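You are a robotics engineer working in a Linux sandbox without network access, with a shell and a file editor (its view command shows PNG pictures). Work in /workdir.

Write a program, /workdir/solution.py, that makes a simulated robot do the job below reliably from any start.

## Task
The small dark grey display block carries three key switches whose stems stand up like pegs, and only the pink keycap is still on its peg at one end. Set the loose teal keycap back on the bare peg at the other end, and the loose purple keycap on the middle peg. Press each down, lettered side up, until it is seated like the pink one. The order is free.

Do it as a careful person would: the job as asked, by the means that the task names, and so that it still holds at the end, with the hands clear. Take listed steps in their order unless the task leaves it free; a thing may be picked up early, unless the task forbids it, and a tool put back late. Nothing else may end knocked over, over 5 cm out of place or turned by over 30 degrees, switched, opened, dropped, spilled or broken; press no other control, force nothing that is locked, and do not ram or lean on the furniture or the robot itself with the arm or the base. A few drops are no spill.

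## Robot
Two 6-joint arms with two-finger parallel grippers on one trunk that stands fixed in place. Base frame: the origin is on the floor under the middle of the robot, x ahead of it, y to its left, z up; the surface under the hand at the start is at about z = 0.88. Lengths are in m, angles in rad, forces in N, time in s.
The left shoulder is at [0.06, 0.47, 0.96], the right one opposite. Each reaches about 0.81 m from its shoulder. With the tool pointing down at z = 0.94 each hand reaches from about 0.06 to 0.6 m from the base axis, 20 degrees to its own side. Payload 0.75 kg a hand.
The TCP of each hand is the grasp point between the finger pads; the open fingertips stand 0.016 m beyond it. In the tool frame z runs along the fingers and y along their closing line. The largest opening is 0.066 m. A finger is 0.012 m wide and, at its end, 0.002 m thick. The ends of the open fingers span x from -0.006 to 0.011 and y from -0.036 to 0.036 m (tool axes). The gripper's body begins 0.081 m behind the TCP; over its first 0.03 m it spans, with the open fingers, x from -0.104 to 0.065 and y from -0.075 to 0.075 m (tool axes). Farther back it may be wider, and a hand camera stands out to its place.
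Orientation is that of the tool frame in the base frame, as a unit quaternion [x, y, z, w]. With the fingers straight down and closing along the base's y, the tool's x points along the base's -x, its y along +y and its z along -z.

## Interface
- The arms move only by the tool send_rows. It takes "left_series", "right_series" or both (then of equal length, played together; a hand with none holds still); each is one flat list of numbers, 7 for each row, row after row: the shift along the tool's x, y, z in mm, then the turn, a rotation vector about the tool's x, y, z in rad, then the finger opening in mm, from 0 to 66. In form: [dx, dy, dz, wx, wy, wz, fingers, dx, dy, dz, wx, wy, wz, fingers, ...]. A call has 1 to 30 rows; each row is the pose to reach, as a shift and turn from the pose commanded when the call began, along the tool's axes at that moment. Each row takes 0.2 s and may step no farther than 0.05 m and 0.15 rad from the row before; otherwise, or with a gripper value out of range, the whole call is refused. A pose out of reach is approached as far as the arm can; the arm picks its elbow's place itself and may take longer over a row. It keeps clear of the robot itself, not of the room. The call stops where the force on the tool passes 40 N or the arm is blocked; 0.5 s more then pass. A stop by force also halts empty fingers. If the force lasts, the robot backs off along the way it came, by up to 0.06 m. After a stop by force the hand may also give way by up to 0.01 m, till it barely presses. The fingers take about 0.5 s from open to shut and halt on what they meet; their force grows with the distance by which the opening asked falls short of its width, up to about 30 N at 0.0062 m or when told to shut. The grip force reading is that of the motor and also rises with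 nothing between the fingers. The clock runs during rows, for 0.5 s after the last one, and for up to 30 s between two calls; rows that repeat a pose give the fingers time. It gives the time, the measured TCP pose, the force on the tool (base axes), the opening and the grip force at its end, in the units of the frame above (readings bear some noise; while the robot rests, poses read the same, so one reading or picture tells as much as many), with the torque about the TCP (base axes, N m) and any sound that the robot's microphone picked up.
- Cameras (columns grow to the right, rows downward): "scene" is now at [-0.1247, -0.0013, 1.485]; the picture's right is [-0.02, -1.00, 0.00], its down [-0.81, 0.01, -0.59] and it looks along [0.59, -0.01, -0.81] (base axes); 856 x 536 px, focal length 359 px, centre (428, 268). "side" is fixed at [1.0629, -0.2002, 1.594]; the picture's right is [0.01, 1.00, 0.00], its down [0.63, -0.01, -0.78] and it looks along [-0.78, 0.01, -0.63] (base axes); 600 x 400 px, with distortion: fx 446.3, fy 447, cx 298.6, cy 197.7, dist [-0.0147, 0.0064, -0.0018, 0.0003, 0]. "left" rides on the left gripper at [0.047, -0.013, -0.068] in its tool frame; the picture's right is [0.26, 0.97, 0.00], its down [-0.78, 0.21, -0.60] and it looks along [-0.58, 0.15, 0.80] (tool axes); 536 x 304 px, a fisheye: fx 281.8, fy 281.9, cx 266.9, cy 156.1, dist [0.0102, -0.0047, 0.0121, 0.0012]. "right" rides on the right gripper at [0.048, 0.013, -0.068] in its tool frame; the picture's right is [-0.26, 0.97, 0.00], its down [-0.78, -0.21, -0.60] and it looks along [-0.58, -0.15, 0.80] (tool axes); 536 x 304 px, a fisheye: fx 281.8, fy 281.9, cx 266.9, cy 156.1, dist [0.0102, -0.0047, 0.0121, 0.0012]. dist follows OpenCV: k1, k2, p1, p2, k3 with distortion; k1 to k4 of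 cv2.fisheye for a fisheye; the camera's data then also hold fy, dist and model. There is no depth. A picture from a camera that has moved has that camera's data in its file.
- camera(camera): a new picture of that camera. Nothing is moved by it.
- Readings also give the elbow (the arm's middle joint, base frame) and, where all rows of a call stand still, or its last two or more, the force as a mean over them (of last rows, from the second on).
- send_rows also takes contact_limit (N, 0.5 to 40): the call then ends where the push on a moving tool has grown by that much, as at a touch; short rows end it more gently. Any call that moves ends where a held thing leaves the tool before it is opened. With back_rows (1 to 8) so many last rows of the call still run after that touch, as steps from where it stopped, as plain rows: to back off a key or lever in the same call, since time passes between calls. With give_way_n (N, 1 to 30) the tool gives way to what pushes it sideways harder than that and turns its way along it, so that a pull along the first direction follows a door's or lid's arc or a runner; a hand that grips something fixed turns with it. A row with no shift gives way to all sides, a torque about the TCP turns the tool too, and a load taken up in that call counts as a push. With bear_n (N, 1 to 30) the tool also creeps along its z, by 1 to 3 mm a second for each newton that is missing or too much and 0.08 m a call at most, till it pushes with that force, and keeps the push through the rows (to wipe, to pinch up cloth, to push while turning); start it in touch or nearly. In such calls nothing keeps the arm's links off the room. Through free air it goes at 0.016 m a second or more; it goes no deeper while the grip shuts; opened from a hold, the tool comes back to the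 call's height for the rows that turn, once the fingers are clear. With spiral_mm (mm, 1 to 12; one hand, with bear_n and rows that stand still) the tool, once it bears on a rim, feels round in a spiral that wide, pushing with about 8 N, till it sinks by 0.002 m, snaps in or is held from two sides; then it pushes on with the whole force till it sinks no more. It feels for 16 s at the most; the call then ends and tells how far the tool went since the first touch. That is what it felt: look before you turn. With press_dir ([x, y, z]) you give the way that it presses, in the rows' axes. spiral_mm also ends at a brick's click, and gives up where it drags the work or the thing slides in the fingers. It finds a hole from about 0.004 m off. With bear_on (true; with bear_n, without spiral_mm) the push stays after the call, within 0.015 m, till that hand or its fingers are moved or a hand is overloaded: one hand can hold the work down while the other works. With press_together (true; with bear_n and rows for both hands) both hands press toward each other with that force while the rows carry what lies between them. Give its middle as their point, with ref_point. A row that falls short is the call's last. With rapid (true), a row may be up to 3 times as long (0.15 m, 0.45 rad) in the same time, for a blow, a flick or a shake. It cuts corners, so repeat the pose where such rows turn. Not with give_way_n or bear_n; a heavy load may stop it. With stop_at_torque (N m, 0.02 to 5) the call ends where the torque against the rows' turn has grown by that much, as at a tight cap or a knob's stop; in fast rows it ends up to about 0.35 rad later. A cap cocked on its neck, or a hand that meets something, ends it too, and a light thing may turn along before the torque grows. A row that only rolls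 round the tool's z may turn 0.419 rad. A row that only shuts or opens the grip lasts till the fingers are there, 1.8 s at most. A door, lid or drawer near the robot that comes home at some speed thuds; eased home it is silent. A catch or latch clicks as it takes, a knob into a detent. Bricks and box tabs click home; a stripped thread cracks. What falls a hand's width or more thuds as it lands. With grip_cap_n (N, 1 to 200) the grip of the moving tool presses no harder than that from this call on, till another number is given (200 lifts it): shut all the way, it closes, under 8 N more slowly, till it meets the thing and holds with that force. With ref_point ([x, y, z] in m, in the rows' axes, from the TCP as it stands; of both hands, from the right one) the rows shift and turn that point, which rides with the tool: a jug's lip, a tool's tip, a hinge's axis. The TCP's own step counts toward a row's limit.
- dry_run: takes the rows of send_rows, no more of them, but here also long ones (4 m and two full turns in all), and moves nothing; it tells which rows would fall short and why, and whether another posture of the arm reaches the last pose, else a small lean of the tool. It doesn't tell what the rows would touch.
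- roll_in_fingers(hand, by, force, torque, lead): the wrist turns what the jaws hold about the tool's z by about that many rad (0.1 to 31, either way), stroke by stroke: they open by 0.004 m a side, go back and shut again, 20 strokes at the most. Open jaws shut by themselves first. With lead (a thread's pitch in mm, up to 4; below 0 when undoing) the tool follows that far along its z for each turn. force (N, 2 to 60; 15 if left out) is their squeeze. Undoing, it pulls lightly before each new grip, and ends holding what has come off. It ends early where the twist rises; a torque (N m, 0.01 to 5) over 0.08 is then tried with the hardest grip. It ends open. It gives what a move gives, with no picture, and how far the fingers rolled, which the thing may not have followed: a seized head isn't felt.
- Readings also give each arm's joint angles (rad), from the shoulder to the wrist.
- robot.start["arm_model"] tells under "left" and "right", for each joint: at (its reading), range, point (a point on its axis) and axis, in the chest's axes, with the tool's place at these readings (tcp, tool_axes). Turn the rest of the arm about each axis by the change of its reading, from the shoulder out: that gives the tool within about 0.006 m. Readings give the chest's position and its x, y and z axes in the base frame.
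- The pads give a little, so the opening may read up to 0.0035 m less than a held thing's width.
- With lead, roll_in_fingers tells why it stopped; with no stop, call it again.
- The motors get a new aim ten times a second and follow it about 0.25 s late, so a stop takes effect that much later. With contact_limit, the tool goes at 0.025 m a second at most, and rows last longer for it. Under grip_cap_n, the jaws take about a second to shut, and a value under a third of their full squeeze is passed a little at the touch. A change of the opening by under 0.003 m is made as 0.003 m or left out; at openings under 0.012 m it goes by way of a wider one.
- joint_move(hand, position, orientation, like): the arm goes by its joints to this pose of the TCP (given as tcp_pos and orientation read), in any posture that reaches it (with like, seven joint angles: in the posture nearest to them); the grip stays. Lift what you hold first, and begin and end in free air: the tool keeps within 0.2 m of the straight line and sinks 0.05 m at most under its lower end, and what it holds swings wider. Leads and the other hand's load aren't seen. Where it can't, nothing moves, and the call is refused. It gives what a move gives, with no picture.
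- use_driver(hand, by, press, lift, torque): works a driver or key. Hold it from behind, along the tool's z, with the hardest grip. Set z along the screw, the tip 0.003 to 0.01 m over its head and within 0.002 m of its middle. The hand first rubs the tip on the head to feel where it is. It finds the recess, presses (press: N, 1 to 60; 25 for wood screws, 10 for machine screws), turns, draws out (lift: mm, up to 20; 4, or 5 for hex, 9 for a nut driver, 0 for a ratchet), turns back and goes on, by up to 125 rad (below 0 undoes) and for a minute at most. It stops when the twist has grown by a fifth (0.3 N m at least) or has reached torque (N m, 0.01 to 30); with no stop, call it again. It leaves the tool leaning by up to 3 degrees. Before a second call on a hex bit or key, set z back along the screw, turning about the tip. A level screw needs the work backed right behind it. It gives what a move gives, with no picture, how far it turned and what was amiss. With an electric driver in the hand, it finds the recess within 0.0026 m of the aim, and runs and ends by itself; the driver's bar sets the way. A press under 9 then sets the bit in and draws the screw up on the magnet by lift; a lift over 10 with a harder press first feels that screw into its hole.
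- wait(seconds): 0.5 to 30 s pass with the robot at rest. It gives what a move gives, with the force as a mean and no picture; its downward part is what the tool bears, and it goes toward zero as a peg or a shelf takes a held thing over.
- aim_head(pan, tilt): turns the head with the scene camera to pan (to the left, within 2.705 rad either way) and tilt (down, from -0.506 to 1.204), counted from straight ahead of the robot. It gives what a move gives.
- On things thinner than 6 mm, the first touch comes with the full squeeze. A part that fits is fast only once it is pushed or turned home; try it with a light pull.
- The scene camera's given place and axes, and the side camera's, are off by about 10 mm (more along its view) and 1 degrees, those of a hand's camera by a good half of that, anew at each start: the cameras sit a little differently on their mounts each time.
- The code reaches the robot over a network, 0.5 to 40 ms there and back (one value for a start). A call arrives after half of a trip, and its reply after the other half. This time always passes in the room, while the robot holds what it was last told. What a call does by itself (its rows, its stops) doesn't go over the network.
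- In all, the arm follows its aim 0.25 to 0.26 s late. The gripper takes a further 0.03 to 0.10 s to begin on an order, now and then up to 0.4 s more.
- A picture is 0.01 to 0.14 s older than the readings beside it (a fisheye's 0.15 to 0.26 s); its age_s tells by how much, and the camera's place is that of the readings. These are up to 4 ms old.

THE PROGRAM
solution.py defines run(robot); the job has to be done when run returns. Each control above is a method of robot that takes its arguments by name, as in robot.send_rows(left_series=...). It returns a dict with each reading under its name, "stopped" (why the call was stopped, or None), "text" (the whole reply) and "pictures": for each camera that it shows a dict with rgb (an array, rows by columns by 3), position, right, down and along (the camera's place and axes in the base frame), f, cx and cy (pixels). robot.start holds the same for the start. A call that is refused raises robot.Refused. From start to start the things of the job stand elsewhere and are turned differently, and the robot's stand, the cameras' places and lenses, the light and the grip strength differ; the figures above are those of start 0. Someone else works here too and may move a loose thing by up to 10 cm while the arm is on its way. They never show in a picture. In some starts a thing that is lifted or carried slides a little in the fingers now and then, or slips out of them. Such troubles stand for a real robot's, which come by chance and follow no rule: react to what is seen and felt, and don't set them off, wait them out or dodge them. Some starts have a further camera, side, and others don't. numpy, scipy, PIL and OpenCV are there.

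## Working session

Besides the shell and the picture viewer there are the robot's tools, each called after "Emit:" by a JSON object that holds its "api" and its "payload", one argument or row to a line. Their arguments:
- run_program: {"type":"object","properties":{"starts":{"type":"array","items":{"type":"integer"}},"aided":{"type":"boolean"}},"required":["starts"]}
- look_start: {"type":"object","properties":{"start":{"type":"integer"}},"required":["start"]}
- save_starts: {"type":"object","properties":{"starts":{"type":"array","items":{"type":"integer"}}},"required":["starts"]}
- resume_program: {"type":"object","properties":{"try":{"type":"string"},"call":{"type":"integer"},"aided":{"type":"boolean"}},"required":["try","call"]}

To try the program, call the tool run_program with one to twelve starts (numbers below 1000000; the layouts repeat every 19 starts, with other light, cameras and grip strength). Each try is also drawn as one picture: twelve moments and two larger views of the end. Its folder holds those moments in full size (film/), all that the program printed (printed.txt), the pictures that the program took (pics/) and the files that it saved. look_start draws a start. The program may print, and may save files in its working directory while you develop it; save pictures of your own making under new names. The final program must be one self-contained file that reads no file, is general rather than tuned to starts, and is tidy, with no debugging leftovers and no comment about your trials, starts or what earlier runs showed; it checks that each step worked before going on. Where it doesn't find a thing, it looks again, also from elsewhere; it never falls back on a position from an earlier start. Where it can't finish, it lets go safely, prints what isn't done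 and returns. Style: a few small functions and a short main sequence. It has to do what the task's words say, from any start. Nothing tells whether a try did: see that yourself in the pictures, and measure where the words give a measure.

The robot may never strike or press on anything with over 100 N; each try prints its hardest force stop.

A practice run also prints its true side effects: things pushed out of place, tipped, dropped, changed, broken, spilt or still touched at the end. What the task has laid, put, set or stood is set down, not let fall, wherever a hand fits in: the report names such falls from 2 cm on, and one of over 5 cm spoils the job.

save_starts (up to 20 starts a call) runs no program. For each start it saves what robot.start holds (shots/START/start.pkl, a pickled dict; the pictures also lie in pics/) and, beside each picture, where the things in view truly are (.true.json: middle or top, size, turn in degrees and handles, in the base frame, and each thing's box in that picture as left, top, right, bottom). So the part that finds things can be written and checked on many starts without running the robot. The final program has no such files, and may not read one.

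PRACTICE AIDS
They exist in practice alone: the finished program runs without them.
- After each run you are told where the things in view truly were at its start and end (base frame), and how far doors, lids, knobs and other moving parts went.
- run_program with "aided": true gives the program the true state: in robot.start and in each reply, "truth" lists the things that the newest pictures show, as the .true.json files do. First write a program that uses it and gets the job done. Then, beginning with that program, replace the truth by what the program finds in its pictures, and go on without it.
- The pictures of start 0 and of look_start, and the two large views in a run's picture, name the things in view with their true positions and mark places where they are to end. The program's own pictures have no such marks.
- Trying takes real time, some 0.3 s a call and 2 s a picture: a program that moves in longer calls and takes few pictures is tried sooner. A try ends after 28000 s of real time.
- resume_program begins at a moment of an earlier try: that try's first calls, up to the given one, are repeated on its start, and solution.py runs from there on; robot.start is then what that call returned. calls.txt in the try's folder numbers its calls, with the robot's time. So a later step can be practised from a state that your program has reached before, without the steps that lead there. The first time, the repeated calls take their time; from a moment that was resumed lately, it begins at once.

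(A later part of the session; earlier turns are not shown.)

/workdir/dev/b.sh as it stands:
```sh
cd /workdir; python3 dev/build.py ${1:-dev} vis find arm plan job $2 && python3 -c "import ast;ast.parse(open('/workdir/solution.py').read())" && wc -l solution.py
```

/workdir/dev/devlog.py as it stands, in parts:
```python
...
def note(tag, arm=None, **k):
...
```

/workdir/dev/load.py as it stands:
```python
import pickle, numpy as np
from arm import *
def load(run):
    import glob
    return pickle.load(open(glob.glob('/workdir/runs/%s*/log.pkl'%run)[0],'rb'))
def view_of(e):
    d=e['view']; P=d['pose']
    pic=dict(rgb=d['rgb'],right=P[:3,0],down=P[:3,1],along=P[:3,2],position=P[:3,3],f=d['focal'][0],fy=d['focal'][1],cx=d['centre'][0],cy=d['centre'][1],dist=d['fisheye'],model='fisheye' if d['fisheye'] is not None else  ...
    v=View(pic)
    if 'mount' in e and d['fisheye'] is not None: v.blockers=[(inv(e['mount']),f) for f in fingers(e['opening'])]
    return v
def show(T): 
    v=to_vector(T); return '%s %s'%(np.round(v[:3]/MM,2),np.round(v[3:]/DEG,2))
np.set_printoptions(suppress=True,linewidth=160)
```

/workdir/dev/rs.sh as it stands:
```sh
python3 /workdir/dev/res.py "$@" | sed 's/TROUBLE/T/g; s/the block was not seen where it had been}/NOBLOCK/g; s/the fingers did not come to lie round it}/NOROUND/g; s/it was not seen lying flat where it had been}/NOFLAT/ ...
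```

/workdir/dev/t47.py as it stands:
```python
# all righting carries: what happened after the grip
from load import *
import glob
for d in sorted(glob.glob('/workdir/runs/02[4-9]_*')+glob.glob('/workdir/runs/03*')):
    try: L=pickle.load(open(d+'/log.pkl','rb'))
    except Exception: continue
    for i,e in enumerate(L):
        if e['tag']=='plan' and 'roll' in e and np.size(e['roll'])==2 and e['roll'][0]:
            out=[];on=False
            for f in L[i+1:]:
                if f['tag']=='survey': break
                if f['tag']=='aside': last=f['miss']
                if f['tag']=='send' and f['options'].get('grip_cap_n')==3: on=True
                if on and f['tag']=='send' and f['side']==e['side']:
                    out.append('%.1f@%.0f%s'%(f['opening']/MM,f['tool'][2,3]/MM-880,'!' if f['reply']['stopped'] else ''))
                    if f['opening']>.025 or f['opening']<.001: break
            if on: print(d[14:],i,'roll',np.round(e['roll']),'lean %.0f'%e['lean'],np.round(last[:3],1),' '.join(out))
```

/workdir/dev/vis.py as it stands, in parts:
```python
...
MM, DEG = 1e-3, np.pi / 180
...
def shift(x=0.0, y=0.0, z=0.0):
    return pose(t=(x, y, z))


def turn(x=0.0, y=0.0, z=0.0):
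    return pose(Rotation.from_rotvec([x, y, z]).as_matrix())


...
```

Emit:
{"api": "run_program", "payload": {
  "starts": [1,3,6,10,12,16]
}}

```text
start 1: the program ran to its end; ended at 325 s after 214 calls; force stops 0; side effects: none; picture: runs/035_start1/film.png
truly, at the start (base frame, m): keycap display block middle [0.319, 0.061, 0.893], turned -79.0 degrees; keycap middle [0.325, 0.03, 0.911], turned -79.0 degrees; keycap middle [0.38, -0.07, 0.884], turned -90.0 degrees; keycap middle [0.4, 0.15, 0.884], turned -90.0 degrees; divider strip middle [0.65, 0.193, 0.881], turned -91.0 degrees; red test key middle [0.55, -0.386, 0.915], slid to -0.0 (shut 0.0, open 0.004)
truly, at the end (base frame, m): keycap display block middle [0.319, 0.061, 0.893], turned -79.0 degrees; red test key middle [0.55, -0.386, 0.915], slid to -0.0 (shut 0.0, open 0.004); yellow test key middle [0.55, -0.41, 0.915], slid to -0.0 (shut 0.0, open 0.004); green test key middle [0.55, -0.434, 0.915], slid to -0.0 (shut 0.0, open 0.004); blue test key middle [0.55, -0.458, 0.915], slid to -0.0 (shut 0.0, open 0.004); key tester middle [0.58, -0.43, 0.894], turned -90.0 degrees; keycap middle [0.313, 0.093, 0.911], turned -80.0 degrees; key tester switch middle [0.598, -0.474, 0.908], turned to 9.0 degrees (shut 9.0, open -9.0); keycap middle [0.319, 0.061, 0.911], turned -79.0 degrees; red-stem key switch middle [0.547, -0.565, 0.892], turned -66.0 degrees; aluminium offcut middle [0.502, 0.615, 0.881], turned -26.0 degrees; keycap middle [0.325, 0.03, 0.911], turned -79.0 degrees; red-stem key switch middle [0.584, -0.562, 0.892], turned -91.0 degrees; five-light frame plate middle [0.664, 0.39, 0.882], turned -91.0 degrees; switch tray middle [0.565, -0.6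, 0.889], turned -88.0 degrees; brown-stem key switch middle [0.584, -0.6, 0.892], turned -66.0 degrees
truly, parts that move: red test key slides from 0 (shut) to 4 (open) mm: -0 at the start, -0 to -0 on the way, -0 at the end; blue test key slides from 0 (shut) to 4 (open) mm: -0 at the start, -0 to -0 on the way, -0 at the end; yellow test key slides from 0 (shut) to 4 (open) mm: -0 at the start, -0 to -0 on the way, -0 at the end; green test key slides from 0 (shut) to 4 (open) mm: -0 at the start, -0 to -0 on the way, -0 at the end; key tester switch turns from 9 (shut) to -9 (open) degrees: 9 at the start, 9 to 9 on the way, 9 at the end

start 3: the program ran to its end; ended at 443 s after 287 calls; force stops 0; side effects: none; picture: runs/035_start3/film.png
truly, at the start (base frame, m): keycap display block middle [0.312, -0.003, 0.893], turned -163.0 degrees; keycap middle [0.281, -0.013, 0.911], turned -163.0 degrees; keycap middle [0.4, 0.15, 0.884], turned -90.0 degrees; keycap middle [0.38, -0.07, 0.884], turned -90.0 degrees; divider strip middle [0.65, 0.193, 0.881], turned -91.0 degrees; red test key middle [0.55, -0.386, 0.915], slid to -0.0 (shut 0.0, open 0.004); number-pad switch plate middle [0.7, 0.044, 0.881], turned -89.0 degrees; yellow test key middle [0.55, -0.41, 0.915], slid to -0.0 (shut 0.0, open 0.004); five-light frame plate middle [0.664, 0.391, 0.882], turned -91.0 degrees
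truly, at the end (base frame, m): keycap display block middle [0.312, -0.003, 0.893], turned -162.0 degrees; red test key middle [0.55, -0.386, 0.915], slid to -0.0 (shut 0.0, open 0.004); yellow test key middle [0.55, -0.41, 0.915], slid to -0.0 (shut 0.0, open 0.004); green test key middle [0.55, -0.434, 0.915], slid to -0.0 (shut 0.0, open 0.004); blue test key middle [0.55, -0.458, 0.915], slid to -0.0 (shut 0.0, open 0.004); key tester middle [0.58, -0.43, 0.894], turned -90.0 degrees; key tester switch middle [0.598, -0.474, 0.908], turned to 9.0 degrees (shut 9.0, open -9.0); red-stem key switch middle [0.547, -0.565, 0.892], turned -66.0 degrees; brown-stem key switch middle [0.547, -0.597, 0.892], turned -96.0 degrees; red-stem key switch middle [0.585, -0.562, 0.892], turned -91.0 degrees; aluminium offcut middle [0.502, 0.615, 0.881], turned -26.0 degrees; five-light frame plate middle [0.664, 0.391, 0.882], turned -91.0 degrees; switch tray middle [0.565, -0.6, 0.889], turned -88.0 degrees; keycap middle [0.281, -0.012, 0.911], turned -162.0 degrees; keycap middle [0.342, 0.007, 0.911], turned -163.0 degrees; brown-stem key switch middle [0.584, -0.6, 0.892], turned -66.0 degrees
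truly, parts that move: red test key slides from 0 (shut) to 4 (open) mm: -0 at the start, -0 to -0 on the way, -0 at the end; yellow test key slides from 0 (shut) to 4 (open) mm: -0 at the start, -0 to -0 on the way, -0 at the end; green test key slides from 0 (shut) to 4 (open) mm: -0 at the start, -0 to -0 on the way, -0 at the end; blue test key slides from 0 (shut) to 4 (open) mm: -0 at the start, -0 to -0 on the way, -0 at the end; key tester switch turns from 9 (shut) to -9 (open) degrees: 9 at the start, 9 to 9 on the way, 9 at the end

start 6: the program ran to its end; ended at 389 s after 254 calls; force stops 0; side effects: none; picture: runs/035_start6/film.png
truly, at the start (base frame, m): keycap display block middle [0.274, 0.002, 0.893], turned -33.0 degrees; keycap middle [0.301, -0.016, 0.911], turned -33.0 degrees; keycap middle [0.4, 0.15, 0.884], turned -90.0 degrees; keycap middle [0.38, -0.07, 0.884], turned -90.0 degrees; divider strip middle [0.65, 0.193, 0.881], turned -91.0 degrees; five-light frame plate middle [0.664, 0.39, 0.882], turned -91.0 degrees; number-pad switch plate middle [0.7, 0.044, 0.881], turned -89.0 degrees; red test key middle [0.55, -0.386, 0.915], slid to -0.0 (shut 0.0, open 0.004); aluminium offcut middle [0.502, 0.615, 0.881], turned -26.0 degrees; yellow test key middle [0.55, -0.41, 0.915], slid to -0.0 (shut 0.0, open 0.004)
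truly, at the end (base frame, m): keycap display block middle [0.274, 0.002, 0.893], turned -34.0 degrees; red test key middle [0.55, -0.386, 0.915], slid to -0.0 (shut 0.0, open 0.004); yellow test key middle [0.55, -0.41, 0.915], slid to -0.0 (shut 0.0, open 0.004); green test key middle [0.55, -0.434, 0.915], slid to -0.0 (shut 0.0, open 0.004); blue test key middle [0.55, -0.458, 0.915], slid to -0.0 (shut 0.0, open 0.004); key tester middle [0.58, -0.43, 0.894], turned -90.0 degrees; key tester switch middle [0.598, -0.474, 0.908], turned to 9.0 degrees (shut 9.0, open -9.0); red-stem key switch middle [0.547, -0.565, 0.892], turned -66.0 degrees; five-light frame plate middle [0.664, 0.39, 0.882], turned -91.0 degrees; red-stem key switch middle [0.584, -0.562, 0.892], turned -91.0 degrees; keycap middle [0.301, -0.016, 0.911], turned -34.0 degrees; keycap middle [0.248, 0.02, 0.911], turned -34.0 degrees; switch tray middle [0.565, -0.6, 0.889], turned -88.0 degrees; brown-stem key switch middle [0.584, -0.6, 0.892], turned -66.0 degrees; keycap middle [0.274, 0.002, 0.911], turned -35.0 degrees; divider strip middle [0.65, 0.193, 0.881], turned -91.0 degrees
truly, parts that move: red test key slides from 0 (shut) to 4 (open) mm: -0 at the start, -0 to -0 on the way, -0 at the end; yellow test key slides from 0 (shut) to 4 (open) mm: -0 at the start, -0 to -0 on the way, -0 at the end; green test key slides from 0 (shut) to 4 (open) mm: -0 at the start, -0 to -0 on the way, -0 at the end; blue test key slides from 0 (shut) to 4 (open) mm: -0 at the start, -0 to -0 on the way, -0 at the end; key tester switch turns from 9 (shut) to -9 (open) degrees: 9 at the start, 9 to 9 on the way, 9 at the end

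start 10: the program ran to its end; ended at 580 s after 384 calls; force stops 0; side effects: none; picture: runs/035_start10/film.png
truly, at the start (base frame, m): keycap display block middle [0.256, 0.084, 0.893], turned -79.0 degrees; keycap middle [0.262, 0.053, 0.911], turned -79.0 degrees; keycap middle [0.38, -0.02, 0.884], turned -90.0 degrees; keycap middle [0.4, 0.2, 0.884], turned -90.0 degrees; red test key middle [0.55, -0.336, 0.915], slid to -0.0 (shut 0.0, open 0.004); divider strip middle [0.65, 0.243, 0.881], turned -91.0 degrees; yellow test key middle [0.55, -0.36, 0.915], slid to -0.0 (shut 0.0, open 0.004)
truly, at the end (base frame, m): keycap display block middle [0.257, 0.083, 0.893], turned -79.0 degrees; yellow test key middle [0.55, -0.36, 0.915], slid to -0.0 (shut 0.0, open 0.004); red test key middle [0.55, -0.336, 0.915], slid to -0.0 (shut 0.0, open 0.004); green test key middle [0.55, -0.384, 0.915], slid to -0.0 (shut 0.0, open 0.004); blue test key middle [0.55, -0.408, 0.915], slid to -0.0 (shut 0.0, open 0.004); key tester middle [0.58, -0.38, 0.894], turned -90.0 degrees; keycap middle [0.251, 0.115, 0.911], turned -79.0 degrees; key tester switch middle [0.598, -0.424, 0.908], turned to 9.0 degrees (shut 9.0, open -9.0); red-stem key switch middle [0.547, -0.515, 0.892], turned -66.0 degrees; keycap middle [0.257, 0.083, 0.911], turned -79.0 degrees; brown-stem key switch middle [0.547, -0.548, 0.892], turned -96.0 degrees; red-stem key switch middle [0.585, -0.512, 0.892], turned -91.0 degrees; switch tray middle [0.565, -0.55, 0.889], turned -88.0 degrees; keycap middle [0.263, 0.052, 0.911], turned -79.0 degrees; blue-stem key switch middle [0.546, -0.59, 0.892], turned -71.0 degrees; brown-stem key switch middle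 [0.584, -0.55, 0.892], turned -66.0 degrees
truly, parts that move: red test key slides from 0 (shut) to 4 (open) mm: -0 at the start, -0 to -0 on the way, -0 at the end; yellow test key slides from 0 (shut) to 4 (open) mm: -0 at the start, -0 to -0 on the way, -0 at the end; green test key slides from 0 (shut) to 4 (open) mm: -0 at the start, -0 to -0 on the way, -0 at the end; blue test key slides from 0 (shut) to 4 (open) mm: -0 at the start, -0 to -0 on the way, -0 at the end; key tester switch turns from 9 (shut) to -9 (open) degrees: 9 at the start, 9 to 9 on the way, 9 at the end

start 12: the program ran to its end; ended at 356 s after 228 calls; force stops 0; side effects: none; picture: runs/035_start12/film.png
truly, at the start (base frame, m): keycap display block middle [0.291, 0.029, 0.893], turned -154.0 degrees; keycap middle [0.262, 0.015, 0.911], turned -154.0 degrees; keycap middle [0.4, 0.15, 0.884], turned -90.0 degrees; keycap middle [0.38, -0.07, 0.884], turned -90.0 degrees; divider strip middle [0.65, 0.193, 0.881], turned -91.0 degrees; red test key middle [0.55, -0.386, 0.915], slid to -0.0 (shut 0.0, open 0.004); five-light frame plate middle [0.664, 0.39, 0.882], turned -91.0 degrees
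truly, at the end (base frame, m): keycap display block middle [0.291, 0.03, 0.893], turned -154.0 degrees; red test key middle [0.55, -0.386, 0.915], slid to -0.0 (shut 0.0, open 0.004); yellow test key middle [0.55, -0.41, 0.915], slid to -0.0 (shut 0.0, open 0.004); green test key middle [0.55, -0.434, 0.915], slid to -0.0 (shut 0.0, open 0.004); blue test key middle [0.55, -0.458, 0.915], slid to -0.0 (shut 0.0, open 0.004); key tester middle [0.58, -0.43, 0.894], turned -90.0 degrees; key tester switch middle [0.598, -0.474, 0.908], turned to 9.0 degrees (shut 9.0, open -9.0); red-stem key switch middle [0.547, -0.565, 0.892], turned -66.0 degrees; keycap middle [0.319, 0.044, 0.911], turned -154.0 degrees; five-light frame plate middle [0.664, 0.39, 0.882], turned -91.0 degrees; brown-stem key switch middle [0.547, -0.598, 0.892], turned -96.0 degrees; red-stem key switch middle [0.584, -0.562, 0.892], turned -91.0 degrees; keycap middle [0.291, 0.03, 0.911], turned -154.0 degrees; switch tray middle [0.565, -0.6, 0.889], turned -88.0 degrees; keycap middle [0.262, 0.016, 0.911], turned -154.0 degrees; brown-stem key switch middle [0.584, -0.6, 0.892], turned -66.0 degrees
truly, parts that move: red test key slides from 0 (shut) to 4 (open) mm: -0 at the start, -0 to -0 on the way, -0 at the end; yellow test key slides from 0 (shut) to 4 (open) mm: -0 at the start, -0 to -0 on the way, -0 at the end; green test key slides from 0 (shut) to 4 (open) mm: -0 at the start, -0 to -0 on the way, -0 at the end; blue test key slides from 0 (shut) to 4 (open) mm: -0 at the start, -0 to -0 on the way, -0 at the end; key tester switch turns from 9 (shut) to -9 (open) degrees: 9 at the start, 9 to 9 on the way, 9 at the end

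start 16: the program ran to its end; ended at 278 s after 172 calls; force stops 0; side effects: none; picture: runs/035_start16/film.png
truly, at the start (base frame, m): keycap display block middle [0.273, 0.003, 0.893], turned 178.0 degrees; keycap middle [0.241, 0.004, 0.911], turned 178.0 degrees; keycap middle [0.38, -0.07, 0.884], turned -90.0 degrees; keycap middle [0.4, 0.15, 0.884], turned -90.0 degrees; red test key middle [0.55, -0.386, 0.915], slid to -0.0 (shut 0.0, open 0.004); divider strip middle [0.65, 0.193, 0.881], turned -91.0 degrees
truly, at the end (base frame, m): keycap display block middle [0.274, 0.002, 0.893], turned 177.0 degrees; red test key middle [0.55, -0.386, 0.915], slid to -0.0 (shut 0.0, open 0.004); yellow test key middle [0.55, -0.41, 0.915], slid to -0.0 (shut 0.0, open 0.004); green test key middle [0.55, -0.434, 0.915], slid to -0.0 (shut 0.0, open 0.004); blue test key middle [0.55, -0.458, 0.915], slid to -0.0 (shut 0.0, open 0.004); key tester middle [0.58, -0.43, 0.894], turned -90.0 degrees; key tester switch middle [0.598, -0.474, 0.908], turned to 9.0 degrees (shut 9.0, open -9.0); red-stem key switch middle [0.547, -0.565, 0.892], turned -66.0 degrees; aluminium offcut middle [0.502, 0.615, 0.881], turned -26.0 degrees; five-light frame plate middle [0.664, 0.39, 0.882], turned -91.0 degrees; red-stem key switch middle [0.584, -0.562, 0.892], turned -91.0 degrees; switch tray middle [0.565, -0.6, 0.889], turned -88.0 degrees; keycap middle [0.306, 0.001, 0.911], turned 179.0 degrees; keycap middle [0.274, 0.002, 0.911], turned 176.0 degrees; keycap middle [0.242, 0.004, 0.911], turned 177.0 degrees; divider strip middle [0.65, 0.193, 0.881], turned -91.0 degrees
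truly, parts that move: red test key slides from 0 (shut) to 4 (open) mm: -0 at the start, -0 to -0 on the way, -0 at the end; green test key slides from 0 (shut) to 4 (open) mm: -0 at the start, -0 to -0 on the way, -0 at the end; blue test key slides from 0 (shut) to 4 (open) mm: -0 at the start, -0 to -0 on the way, -0 at the end; yellow test key slides from 0 (shut) to 4 (open) mm: -0 at the start, -0 to -0 on the way, -0 at the end; key tester switch turns from 9 (shut) to -9 (open) degrees: 9 at the start, 9 to 9 on the way, 9 at the end
```

```bash
cd /workdir/dev && sh rs.sh 035 | cut -c1-700; python3 t47.py | grep ^035 | cut -c1-200; grep -h "bare" ../runs/035_*/log.txt | cut -d' ' -f2- | sort | uniq -c
```

```text
035_start1 | 12:l c0.4 l0 DROP T@49  | 66:l c1.1 l24 ROLL | 112:l c0.8 l0 S(p4,a2,F10) chk 0.88 0.84 1.8/4.6 | 167:r c5.2 l20 DROP T@206  | 216:l c2.6 l12 S(p4,a2,F10) chk 0.92 0.94 0.9/1.2
035_start3 | 12:l c0.3 l4 DROP T@48  | 65:l c1.1 l-20 ROLL | 111:l c1.7 l4 T@141 row 12 SLIP  | 157:l c0.7 l-20 ROLL | 200:r c1.0 l0 S(p4,a2,F10) chk 0.89 0.92 0.4/0.9 | 261:l c2.0 l-4 DROP T@297  | 306:l c0.9 l4 S(p4,a3,F10) chk 0.85 0.88 0.3/1.5
035_start6 | 12:l c0.9 l0 DROP T@47  | 62:l c2.0 l-32 ROLL | 115:l c0.7 l-20 ROLL | 160:l c1.0 l4 S(p4,a3,F10) chk 0.87 0.92 0.2/0.3 | 227:r c0.1 l0 T@253 row 3 SLIP  | 263:r c1.2 l0 S(p4,a3,F10) chk 0.76 0.81 1.1/1.5
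035_start10 | 13:l c0.4 l0 DROP T@49  | 63:l c1.9 l-32 ROLL | 118:l c0.7 l-20 ROLL | 163:l c0.7 l0 T@195 row 8 SLIP  | 204:r c3.6 l16 T@253 "its peg was out of this hands reach"} | 264:l c4.1 l16 T@316 row 4 SLIP  | 326:l c0.4 l0 S(p4,a3,F10) chk 0.83 0.8 1.6/4.9 | 396:l c0.4 l0 DROP T@431  | 441:l c0.7 l0 S(p4,a2,F10) chk 0.81 0.84 3.0/5.3
035_start12 | 12:l c0.1 l0 DROP T@48  | 58:l c0.1 l0 S(p4,a4,F10) chk 0.91 0.83 1.1/5.2 | 132:r c1.6 l8 DROP T@171  | 188:l c1.0 l24 ROLL | 234:l c1.1 l0 S(p5,a2,F10) chk 0.77 0.85 1.6/5.2
035_start16 | 12:l c0.2 l0 DROP T@45  | 54:l c1.7 l0 S(p4,a2,F10) chk 0.85 0.91 0.8/2.0 | 111:r c1.0 l0 DROP T@148  | 158:r c1.4 l4 S(p4,a3,F10) chk 0.83 0.85 0.5/0.7
035_start1 66 roll [-106.  -50.] lean 24 [-0.3  1.3  0.5] 17.3@22 17.1@22 17.1@44 17.1@37 17.1@27 17.1@12 17.3@12 17.1@12 28.2@12
035_start10 63 roll [180. 112.] lean -32 [ 0.8 -2.   0.1] 17.7@11 17.3@11 17.5@37 17.5@40 17.5@42 17.5@29 17.5@16 17.5@16 28.6@16
035_start10 118 roll [106.  50.] lean -20 [ 0.4  0.9 -0.4] 17.3@16 17.3@16 17.3@39 17.3@42 17.3@42 17.3@28 17.2@16 17.2@16 27.7@17
035_start12 188 roll [-106.  -50.] lean 24 [-0.9 -0.  -2.9] 17.2@19 17.2@19 17.2@66 17.2@61 17.2@24 17.2@12 17.2@13 27.9@13
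035_start3 65 roll [106.  50.] lean -20 [ 1.4 -0.3  0.8] 17.5@16 17.0@16 17.0@38 17.0@42 17.0@29 17.3@25 17.3@25 28.3@25
035_start3 157 roll [106.  50.] lean -20 [-1.7  1.2 -1.9] 17.3@22 17.0@22 17.0@46 17.0@48 17.0@48 17.0@36 17.0@25 17.0@25 28.1@25
035_start6 62 roll [180. 112.] lean -32 [ 0.3 -2.9  0.7] 17.6@13 17.2@13 17.2@33 17.2@39 17.2@40 17.2@29 17.2@18 17.2@18 28.0@19
035_start6 115 roll [106.  50.] lean -20 [ 0.8 -0.3 -1.1] 17.6@13 17.2@13 17.2@34 17.2@41 17.2@42 17.2@39 17.2@29 17.2@19 17.2@19 28.4@19
      1 bare {bare: True, height: 20.0}
      1 bare {bare: True, height: 52.0}
      6 bare {bare: np.True_, height: 20.0}
      1 bare {bare: np.True_, height: 52.0}
```

```bash
cd /workdir/dev && cat > r5.py <<'E'
from job import *  # dev
_survey, _seen = survey, {}
def survey(robot, arms, capped, colour):
    block, rough, others = _survey(robot, arms, capped, colour)
    if colour not in _seen:
        _seen[colour] = 1
        rng = np.random.default_rng(int(abs(rough[0, 3]) * 1e6) % 9973)
        a = rng.uniform(0, 2 * np.pi)
        if (colour == 'teal') == (int(robot.start['head pan, tilt'][1] * 1000) % 2 == 0):
            r = rng.uniform(0.05, 0.1)
            block = shift(r * np.cos(a), r * np.sin(a)) @ block @ turn(z=rng.uniform(-30, 30) * DEG)
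            note('DROP', what='block', r=r, a=a / DEG)
        else:
            r = rng.uniform(0.025, 0.1)
            rough = shift(r * np.cos(a), r * np.sin(a)) @ rough
            note('DROP', what='cap', r=r, a=a / DEG)
    return block, rough, others
E
sh b.sh dev r5; python3 -c "
import pickle;print(list(pickle.load(open('/workdir/shots/1/start.pkl','rb')).keys()))"
```

```text
1222 solution.py
['stopped', 'text', 'clock', 'left_tcp_pos', 'left_orientation', 'left_ft_force', 'left_moment', 'left_opening', 'left_gripper_force', 'left_joint angles', 'left_elbow', 'right_tcp_pos', 'right_orientation', 'right_ft_force', 'right_moment', 'right_opening', 'right_gripper_force', 'right_joint angles', 'right_elbow', 'chest position', 'chest axes', 'head pan, tilt', 'pictures', 'arm_model']
```

Emit:
{"api": "run_program", "payload": {
  "starts": [4,7,14,17]
}}

```text
start 4: the program ran to its end; ended at 287 s after 179 calls; force stops 0; side effects: none; picture: runs/036_start4/film.png
truly, at the start (base frame, m): keycap display block middle [0.478, 0.11, 0.893], turned 67.0 degrees; keycap middle [0.38, -0.07, 0.884], turned -90.0 degrees; keycap middle [0.4, 0.15, 0.884], turned -90.0 degrees; keycap middle [0.491, 0.139, 0.911], turned 67.0 degrees; divider strip middle [0.65, 0.193, 0.881], turned -91.0 degrees
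truly, at the end (base frame, m): keycap display block middle [0.478, 0.11, 0.893], turned 67.0 degrees; red test key middle [0.55, -0.386, 0.915], slid to -0.0 (shut 0.0, open 0.004); yellow test key middle [0.55, -0.41, 0.915], slid to -0.0 (shut 0.0, open 0.004); green test key middle [0.55, -0.434, 0.915], slid to -0.0 (shut 0.0, open 0.004); blue test key middle [0.55, -0.458, 0.915], slid to -0.0 (shut 0.0, open 0.004); key tester middle [0.58, -0.43, 0.894], turned -90.0 degrees; keycap middle [0.491, 0.14, 0.911], turned 67.0 degrees; keycap middle [0.478, 0.11, 0.911], turned 68.0 degrees; key tester switch middle [0.598, -0.474, 0.908], turned to 9.0 degrees (shut 9.0, open -9.0); red-stem key switch middle [0.547, -0.565, 0.892], turned -66.0 degrees; keycap middle [0.465, 0.081, 0.911], turned 67.0 degrees; aluminium offcut middle [0.502, 0.615, 0.881], turned -26.0 degrees; five-light frame plate middle [0.664, 0.39, 0.882], turned -91.0 degrees; red-stem key switch middle [0.584, -0.562, 0.892], turned -91.0 degrees; switch tray middle [0.565, -0.6, 0.889], turned -88.0 degrees; brown-stem key switch middle [0.584, -0.6, 0.892], turned -66.0 degrees
truly, parts that move: red test key slides from 0 (shut) to 4 (open) mm: -0 at the start, -0 to -0 on the way, -0 at the end; yellow test key slides from 0 (shut) to 4 (open) mm: -0 at the start, -0 to -0 on the way, -0 at the end; green test key slides from 0 (shut) to 4 (open) mm: -0 at the start, -0 to -0 on the way, -0 at the end; blue test key slides from 0 (shut) to 4 (open) mm: -0 at the start, -0 to -0 on the way, -0 at the end; key tester switch turns from 9 (shut) to -9 (open) degrees: 9 at the start, 9 to 9 on the way, 9 at the end

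start 7: the program ran to its end; ended at 626 s after 384 calls; force stops 0; side effects: none; picture: runs/036_start7/film.png
truly, at the start (base frame, m): keycap display block middle [0.274, 0.13, 0.893], turned 83.0 degrees; keycap middle [0.38, -0.02, 0.884], turned -90.0 degrees; keycap middle [0.4, 0.2, 0.884], turned -90.0 degrees; keycap middle [0.278, 0.162, 0.911], turned 83.0 degrees; divider strip middle [0.65, 0.243, 0.881], turned -91.0 degrees; five-light frame plate middle [0.664, 0.441, 0.882], turned -91.0 degrees; number-pad switch plate middle [0.7, 0.094, 0.881], turned -89.0 degrees; aluminium offcut middle [0.502, 0.665, 0.881], turned -26.0 degrees
truly, at the end (base frame, m): keycap display block middle [0.274, 0.13, 0.893], turned 84.0 degrees; keycap middle [0.278, 0.162, 0.911], turned 84.0 degrees; yellow test key middle [0.55, -0.36, 0.915], slid to -0.0 (shut 0.0, open 0.004); green test key middle [0.55, -0.384, 0.915], slid to -0.0 (shut 0.0, open 0.004); red test key middle [0.55, -0.336, 0.915], slid to -0.0 (shut 0.0, open 0.004); blue test key middle [0.55, -0.408, 0.915], slid to -0.0 (shut 0.0, open 0.004); keycap middle [0.274, 0.13, 0.911], turned 84.0 degrees; key tester middle [0.58, -0.38, 0.894], turned -90.0 degrees; keycap middle [0.271, 0.099, 0.911], turned 84.0 degrees; key tester switch middle [0.598, -0.424, 0.908], turned to 9.0 degrees (shut 9.0, open -9.0); red-stem key switch middle [0.547, -0.515, 0.892], turned -66.0 degrees; brown-stem key switch middle [0.547, -0.547, 0.892], turned -96.0 degrees; red-stem key switch middle [0.585, -0.512, 0.892], turned -91.0 degrees; switch tray middle [0.565, -0.55, 0.889], turned -88.0 degrees; blue-stem key switch middle [0.546, -0.59, 0.892], turned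 -71.0 degrees; brown-stem key switch middle [0.584, -0.55, 0.892], turned -66.0 degrees
truly, parts that move: blue test key slides from 0 (shut) to 4 (open) mm: -0 at the start, -0 to -0 on the way, -0 at the end; yellow test key slides from 0 (shut) to 4 (open) mm: -0 at the start, -0 to -0 on the way, -0 at the end; green test key slides from 0 (shut) to 4 (open) mm: -0 at the start, -0 to -0 on the way, -0 at the end; red test key slides from 0 (shut) to 4 (open) mm: -0 at the start, -0 to -0 on the way, -0 at the end; key tester switch turns from 9 (shut) to -9 (open) degrees: 9 at the start, 9 to 9 on the way, 9 at the end

start 14: the program ran to its end; ended at 208 s after 130 calls; force stops 0; side effects: none; picture: runs/036_start14/film.png
truly, at the start (base frame, m): keycap display block middle [0.364, 0.021, 0.893], turned -38.0 degrees; keycap middle [0.4, 0.1, 0.884], turned -90.0 degrees; keycap middle [0.389, 0.001, 0.911], turned -38.0 degrees; keycap middle [0.38, -0.12, 0.884], turned -90.0 degrees; divider strip middle [0.65, 0.143, 0.881], turned -91.0 degrees; five-light frame plate middle [0.664, 0.34, 0.882], turned -91.0 degrees; number-pad switch plate middle [0.7, -0.006, 0.881], turned -89.0 degrees
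truly, at the end (base frame, m): keycap display block middle [0.364, 0.02, 0.893], turned -38.0 degrees; red test key middle [0.55, -0.436, 0.915], slid to -0.0 (shut 0.0, open 0.004); yellow test key middle [0.55, -0.46, 0.915], slid to -0.0 (shut 0.0, open 0.004); green test key middle [0.55, -0.484, 0.915], slid to -0.0 (shut 0.0, open 0.004); blue test key middle [0.55, -0.508, 0.915], slid to -0.0 (shut 0.0, open 0.004); aluminium offcut middle [0.502, 0.565, 0.881], turned -26.0 degrees; key tester middle [0.58, -0.48, 0.894], turned -90.0 degrees; key tester switch middle [0.598, -0.524, 0.908], turned to 9.0 degrees (shut 9.0, open -9.0); keycap middle [0.339, 0.04, 0.911], turned -38.0 degrees; five-light frame plate middle [0.664, 0.34, 0.882], turned -91.0 degrees; keycap middle [0.364, 0.02, 0.911], turned -39.0 degrees; keycap middle [0.39, 0.001, 0.911], turned -38.0 degrees; red-stem key switch middle [0.584, -0.612, 0.892], turned -91.0 degrees; switch tray middle [0.565, -0.65, 0.889], turned -88.0 degrees; finished parts tray middle [0.57, 0.65, 0.89], turned -87.0 degrees; divider strip middle [0.65, 0.143, 0.881], turned -91.0 degrees
truly, parts that move: red test key slides from 0 (shut) to 4 (open) mm: -0 at the start, -0 to -0 on the way, -0 at the end; green test key slides from 0 (shut) to 4 (open) mm: -0 at the start, -0 to -0 on the way, -0 at the end; blue test key slides from 0 (shut) to 4 (open) mm: -0 at the start, -0 to -0 on the way, -0 at the end; yellow test key slides from 0 (shut) to 4 (open) mm: -0 at the start, -0 to -0 on the way, -0 at the end; key tester switch turns from 9 (shut) to -9 (open) degrees: 9 at the start, 9 to 9 on the way, 9 at the end

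start 17: the program ran to its end; ended at 277 s after 179 calls; force stops 1, the hardest at 40 N; side effects: none; picture: runs/036_start17/film.png
truly, at the start (base frame, m): keycap display block middle [0.353, 0.072, 0.893], turned -88.0 degrees; keycap middle [0.354, 0.04, 0.911], turned -88.0 degrees; keycap middle [0.4, 0.2, 0.884], turned -90.0 degrees; keycap middle [0.38, -0.02, 0.884], turned -90.0 degrees; divider strip middle [0.65, 0.243, 0.881], turned -91.0 degrees; five-light frame plate middle [0.664, 0.44, 0.882], turned -91.0 degrees; number-pad switch plate middle [0.7, 0.094, 0.881], turned -89.0 degrees; red test key middle [0.55, -0.336, 0.915], slid to -0.0 (shut 0.0, open 0.004); yellow test key middle [0.55, -0.36, 0.915], slid to -0.0 (shut 0.0, open 0.004)
truly, at the end (base frame, m): keycap display block middle [0.354, 0.074, 0.893], turned -88.0 degrees; yellow test key middle [0.55, -0.36, 0.915], slid to -0.0 (shut 0.0, open 0.004); red test key middle [0.55, -0.336, 0.915], slid to -0.0 (shut 0.0, open 0.004); green test key middle [0.55, -0.384, 0.915], slid to -0.0 (shut 0.0, open 0.004); blue test key middle [0.55, -0.408, 0.915], slid to -0.0 (shut 0.0, open 0.004); keycap middle [0.353, 0.106, 0.911], turned -88.0 degrees; key tester middle [0.58, -0.38, 0.894], turned -90.0 degrees; key tester switch middle [0.598, -0.424, 0.908], turned to 9.0 degrees (shut 9.0, open -9.0); red-stem key switch middle [0.547, -0.515, 0.892], turned -66.0 degrees; keycap middle [0.354, 0.074, 0.911], turned -88.0 degrees; brown-stem key switch middle [0.547, -0.548, 0.892], turned -96.0 degrees; red-stem key switch middle [0.585, -0.512, 0.892], turned -91.0 degrees; keycap middle [0.355, 0.042, 0.911], turned -88.0 degrees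; switch tray middle [0.565, -0.55, 0.889], turned -88.0 degrees; brown-stem key switch middle [0.584, -0.55, 0.892], turned -66.0 degrees; five-light frame plate middle [0.664, 0.44, 0.882], turned -91.0 degrees
truly, parts that move: red test key slides from 0 (shut) to 4 (open) mm: -0 at the start, -0 to -0 on the way, -0 at the end; yellow test key slides from 0 (shut) to 4 (open) mm: -0 at the start, -0 to -0 on the way, -0 at the end; blue test key slides from 0 (shut) to 4 (open) mm: -0 at the start, -0 to -0 on the way, -0 at the end; green test key slides from 0 (shut) to 4 (open) mm: -0 at the start, -0 to -0 on the way, -0 at the end; key tester switch turns from 9 (shut) to -9 (open) degrees: 9 at the start, 9 to 9 on the way, 9 at the end
```

```bash
cd /workdir/dev && sh rs.sh 036 | cut -c1-900; grep -h DROP ../runs/036*/log.txt; grep -n -B6 -A4 "stopped in\|force passed\|40 N" ../runs/036_start17/log.txt | cut -d- -f2- | cut -c1-220 | head -30
```

```text
036_start4 DROPwhat:cap,r:0,a:166 T@30 NOFLAT | 40:l c3.1 l8 S(p4,a4,F10) chk 0.87 0.74 0.3/1.5 DROPwhat:block,r:0,a:118 | 124:r c1.7 l12 relay | 174:l c1.1 l8 S(p5,a2,F10) chk 0.9 0.83 2.0/1.2
036_start7 DROPwhat:block,r:0,a:193 | 14:l c1.1 l0 T@56 NOBLOCK | 66:l c1.5 l0 T@91 row 4 SLIP  | 108:l c0.7 l-20 ROLL T@134 row 15 SLIP  | 152:l c1.7 l-32 ROLL DROPwhat:cap,r:0,a:137 | 201:l c4.5 l-12 T@226 row 1 SLIP  | 240:l c1.2 l0 S(p5,a4,F10) chk 0.89 0.93 1.3/0.8 | 344:l c2.6 l-20 ROLL | 389:l c1.1 l0 T@420 row 24 SLIP  | 429:l c1.0 l0 S(p4,a2,F10) chk 0.77 0.86 1.9/3.8
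036_start14 DROPwhat:cap,r:0,a:52 T@30 NOFLAT | 40:l c0.8 l0 S(p4,a3,F10) chk 0.94 0.96 1.3/0.8 DROPwhat:block,r:0,a:170 | 107:r c0.4 l4 S(p3,a5,F10) chk 0.89 0.9 0.8/1.3
036_start17 DROPwhat:block,r:0,a:174 | 14:l c0.2 l0 T@54 NOBLOCK | 64:l c0.9 l0 S(p4,a3,F10) chk 0.79 0.89 3.4/4.7 chk 0.85 0.9 0.4/1.9 DROPwhat:cap,r:0,a:93 locate[93,23,1] | 156:r c7.2 l20 S(p3,a4,F10) T@222 row 3 (right hand): the force on the tool passed its chk 0.77 0.64 0.3/0.8
9 DROP {what: cap, r: 0.03, a: 52.41}
103 DROP {what: block, r: 0.1, a: 170.94}
10 DROP {what: block, r: 0.08, a: 174.07}
135 DROP {what: cap, r: 0.04, a: 93.36}
9 DROP {what: cap, r: 0.07, a: 166.44}
120 DROP {what: block, r: 0.1, a: 118.06}
10 DROP {what: block, r: 0.1, a: 193.55}
197 DROP {what: cap, r: 0.04, a: 137.94}
215 send r t251.2 p[356.6, 74.0, 925.0] lag[-0.4, 0.8, 10.0] F[2.2, 5.5, 5.5] op16.3 g4.3  
216 send r t252.3 p[356.8, 73.8, 924.1] lag[-0.2, 0.6, 9.1] F[0.1, 0.1, 5.8] op15.6 g15.9  {grip_cap_n: 15}
217 send r t254.5 p[356.7, 74.2, 922.9] lag[1.7, 4.1, 29.7] F[-9.4, -18.2, 11.7] op15.6 g15.9  {heard: snap}
218 snapped {force: 10}
219 send r t256.0 p[356.8, 74.6, 922.9] lag[-1.5, -0.3, -4.6] F[-7.0, -12.2, -3.7] op15.6 g15.8  
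220 send r t257.4 p[356.9, 74.6, 923.1] lag[-1.4, -0.3, -4.4] F[-7.8, -13.6, -4.4] op27.5 g0.0  
17.7, -29.7, -6.2] op27.5 g0.1 stopped in row 3 (right hand): the force on the tool passed its limit at 40 N (the readings are from after the stop); the commanded pose is now the measured one {stops so far: 1, the hardes
223:222 trouble {what: stopped in row 3 (right hand): the force on the tool passed its limit at 40 N (the readings are from after the stop); the commanded pose is now the measured one}
223 look 
224 check {agree: 0.77, fits: 0.64, miss: [0.04, 0.14, -0.22, -0.38, -0.65, -0.27]}
4.2, 2.3, -0.8] F[-11.5, 6.1, -6.3] op66.0 g0.2  {stops so far: 1, the hardest at 40 N}
3.9, 2.1, -0.6] F[-11.1, 5.8, -5.8] op66.0 g0.0  {stops so far: 1, the hardest at 40 N}
21.7] F[17.7, 27.8, 5.0] op27.5 g0.0  {stops so far: 1, the hardest at 40 N}
234.4, 1037.8] lag[1.2, 4.0, -7.6] F[11.0, 10.3, 3.4] op27.5 g0.1  {stops so far: 1, the hardest at 40 N}
359.7, 1061.4] lag[3.8, 4.3, -6.6] F[11.8, 5.8, 3.2] op27.5 g0.0  {stops so far: 1, the hardest at 40 N}
360.2, 1061.2] lag[4.3, 3.8, -6.8] F[5.4, 2.7, 5.6] op66.0 g0.1  {stops so far: 1, the hardest at 40 N}
```

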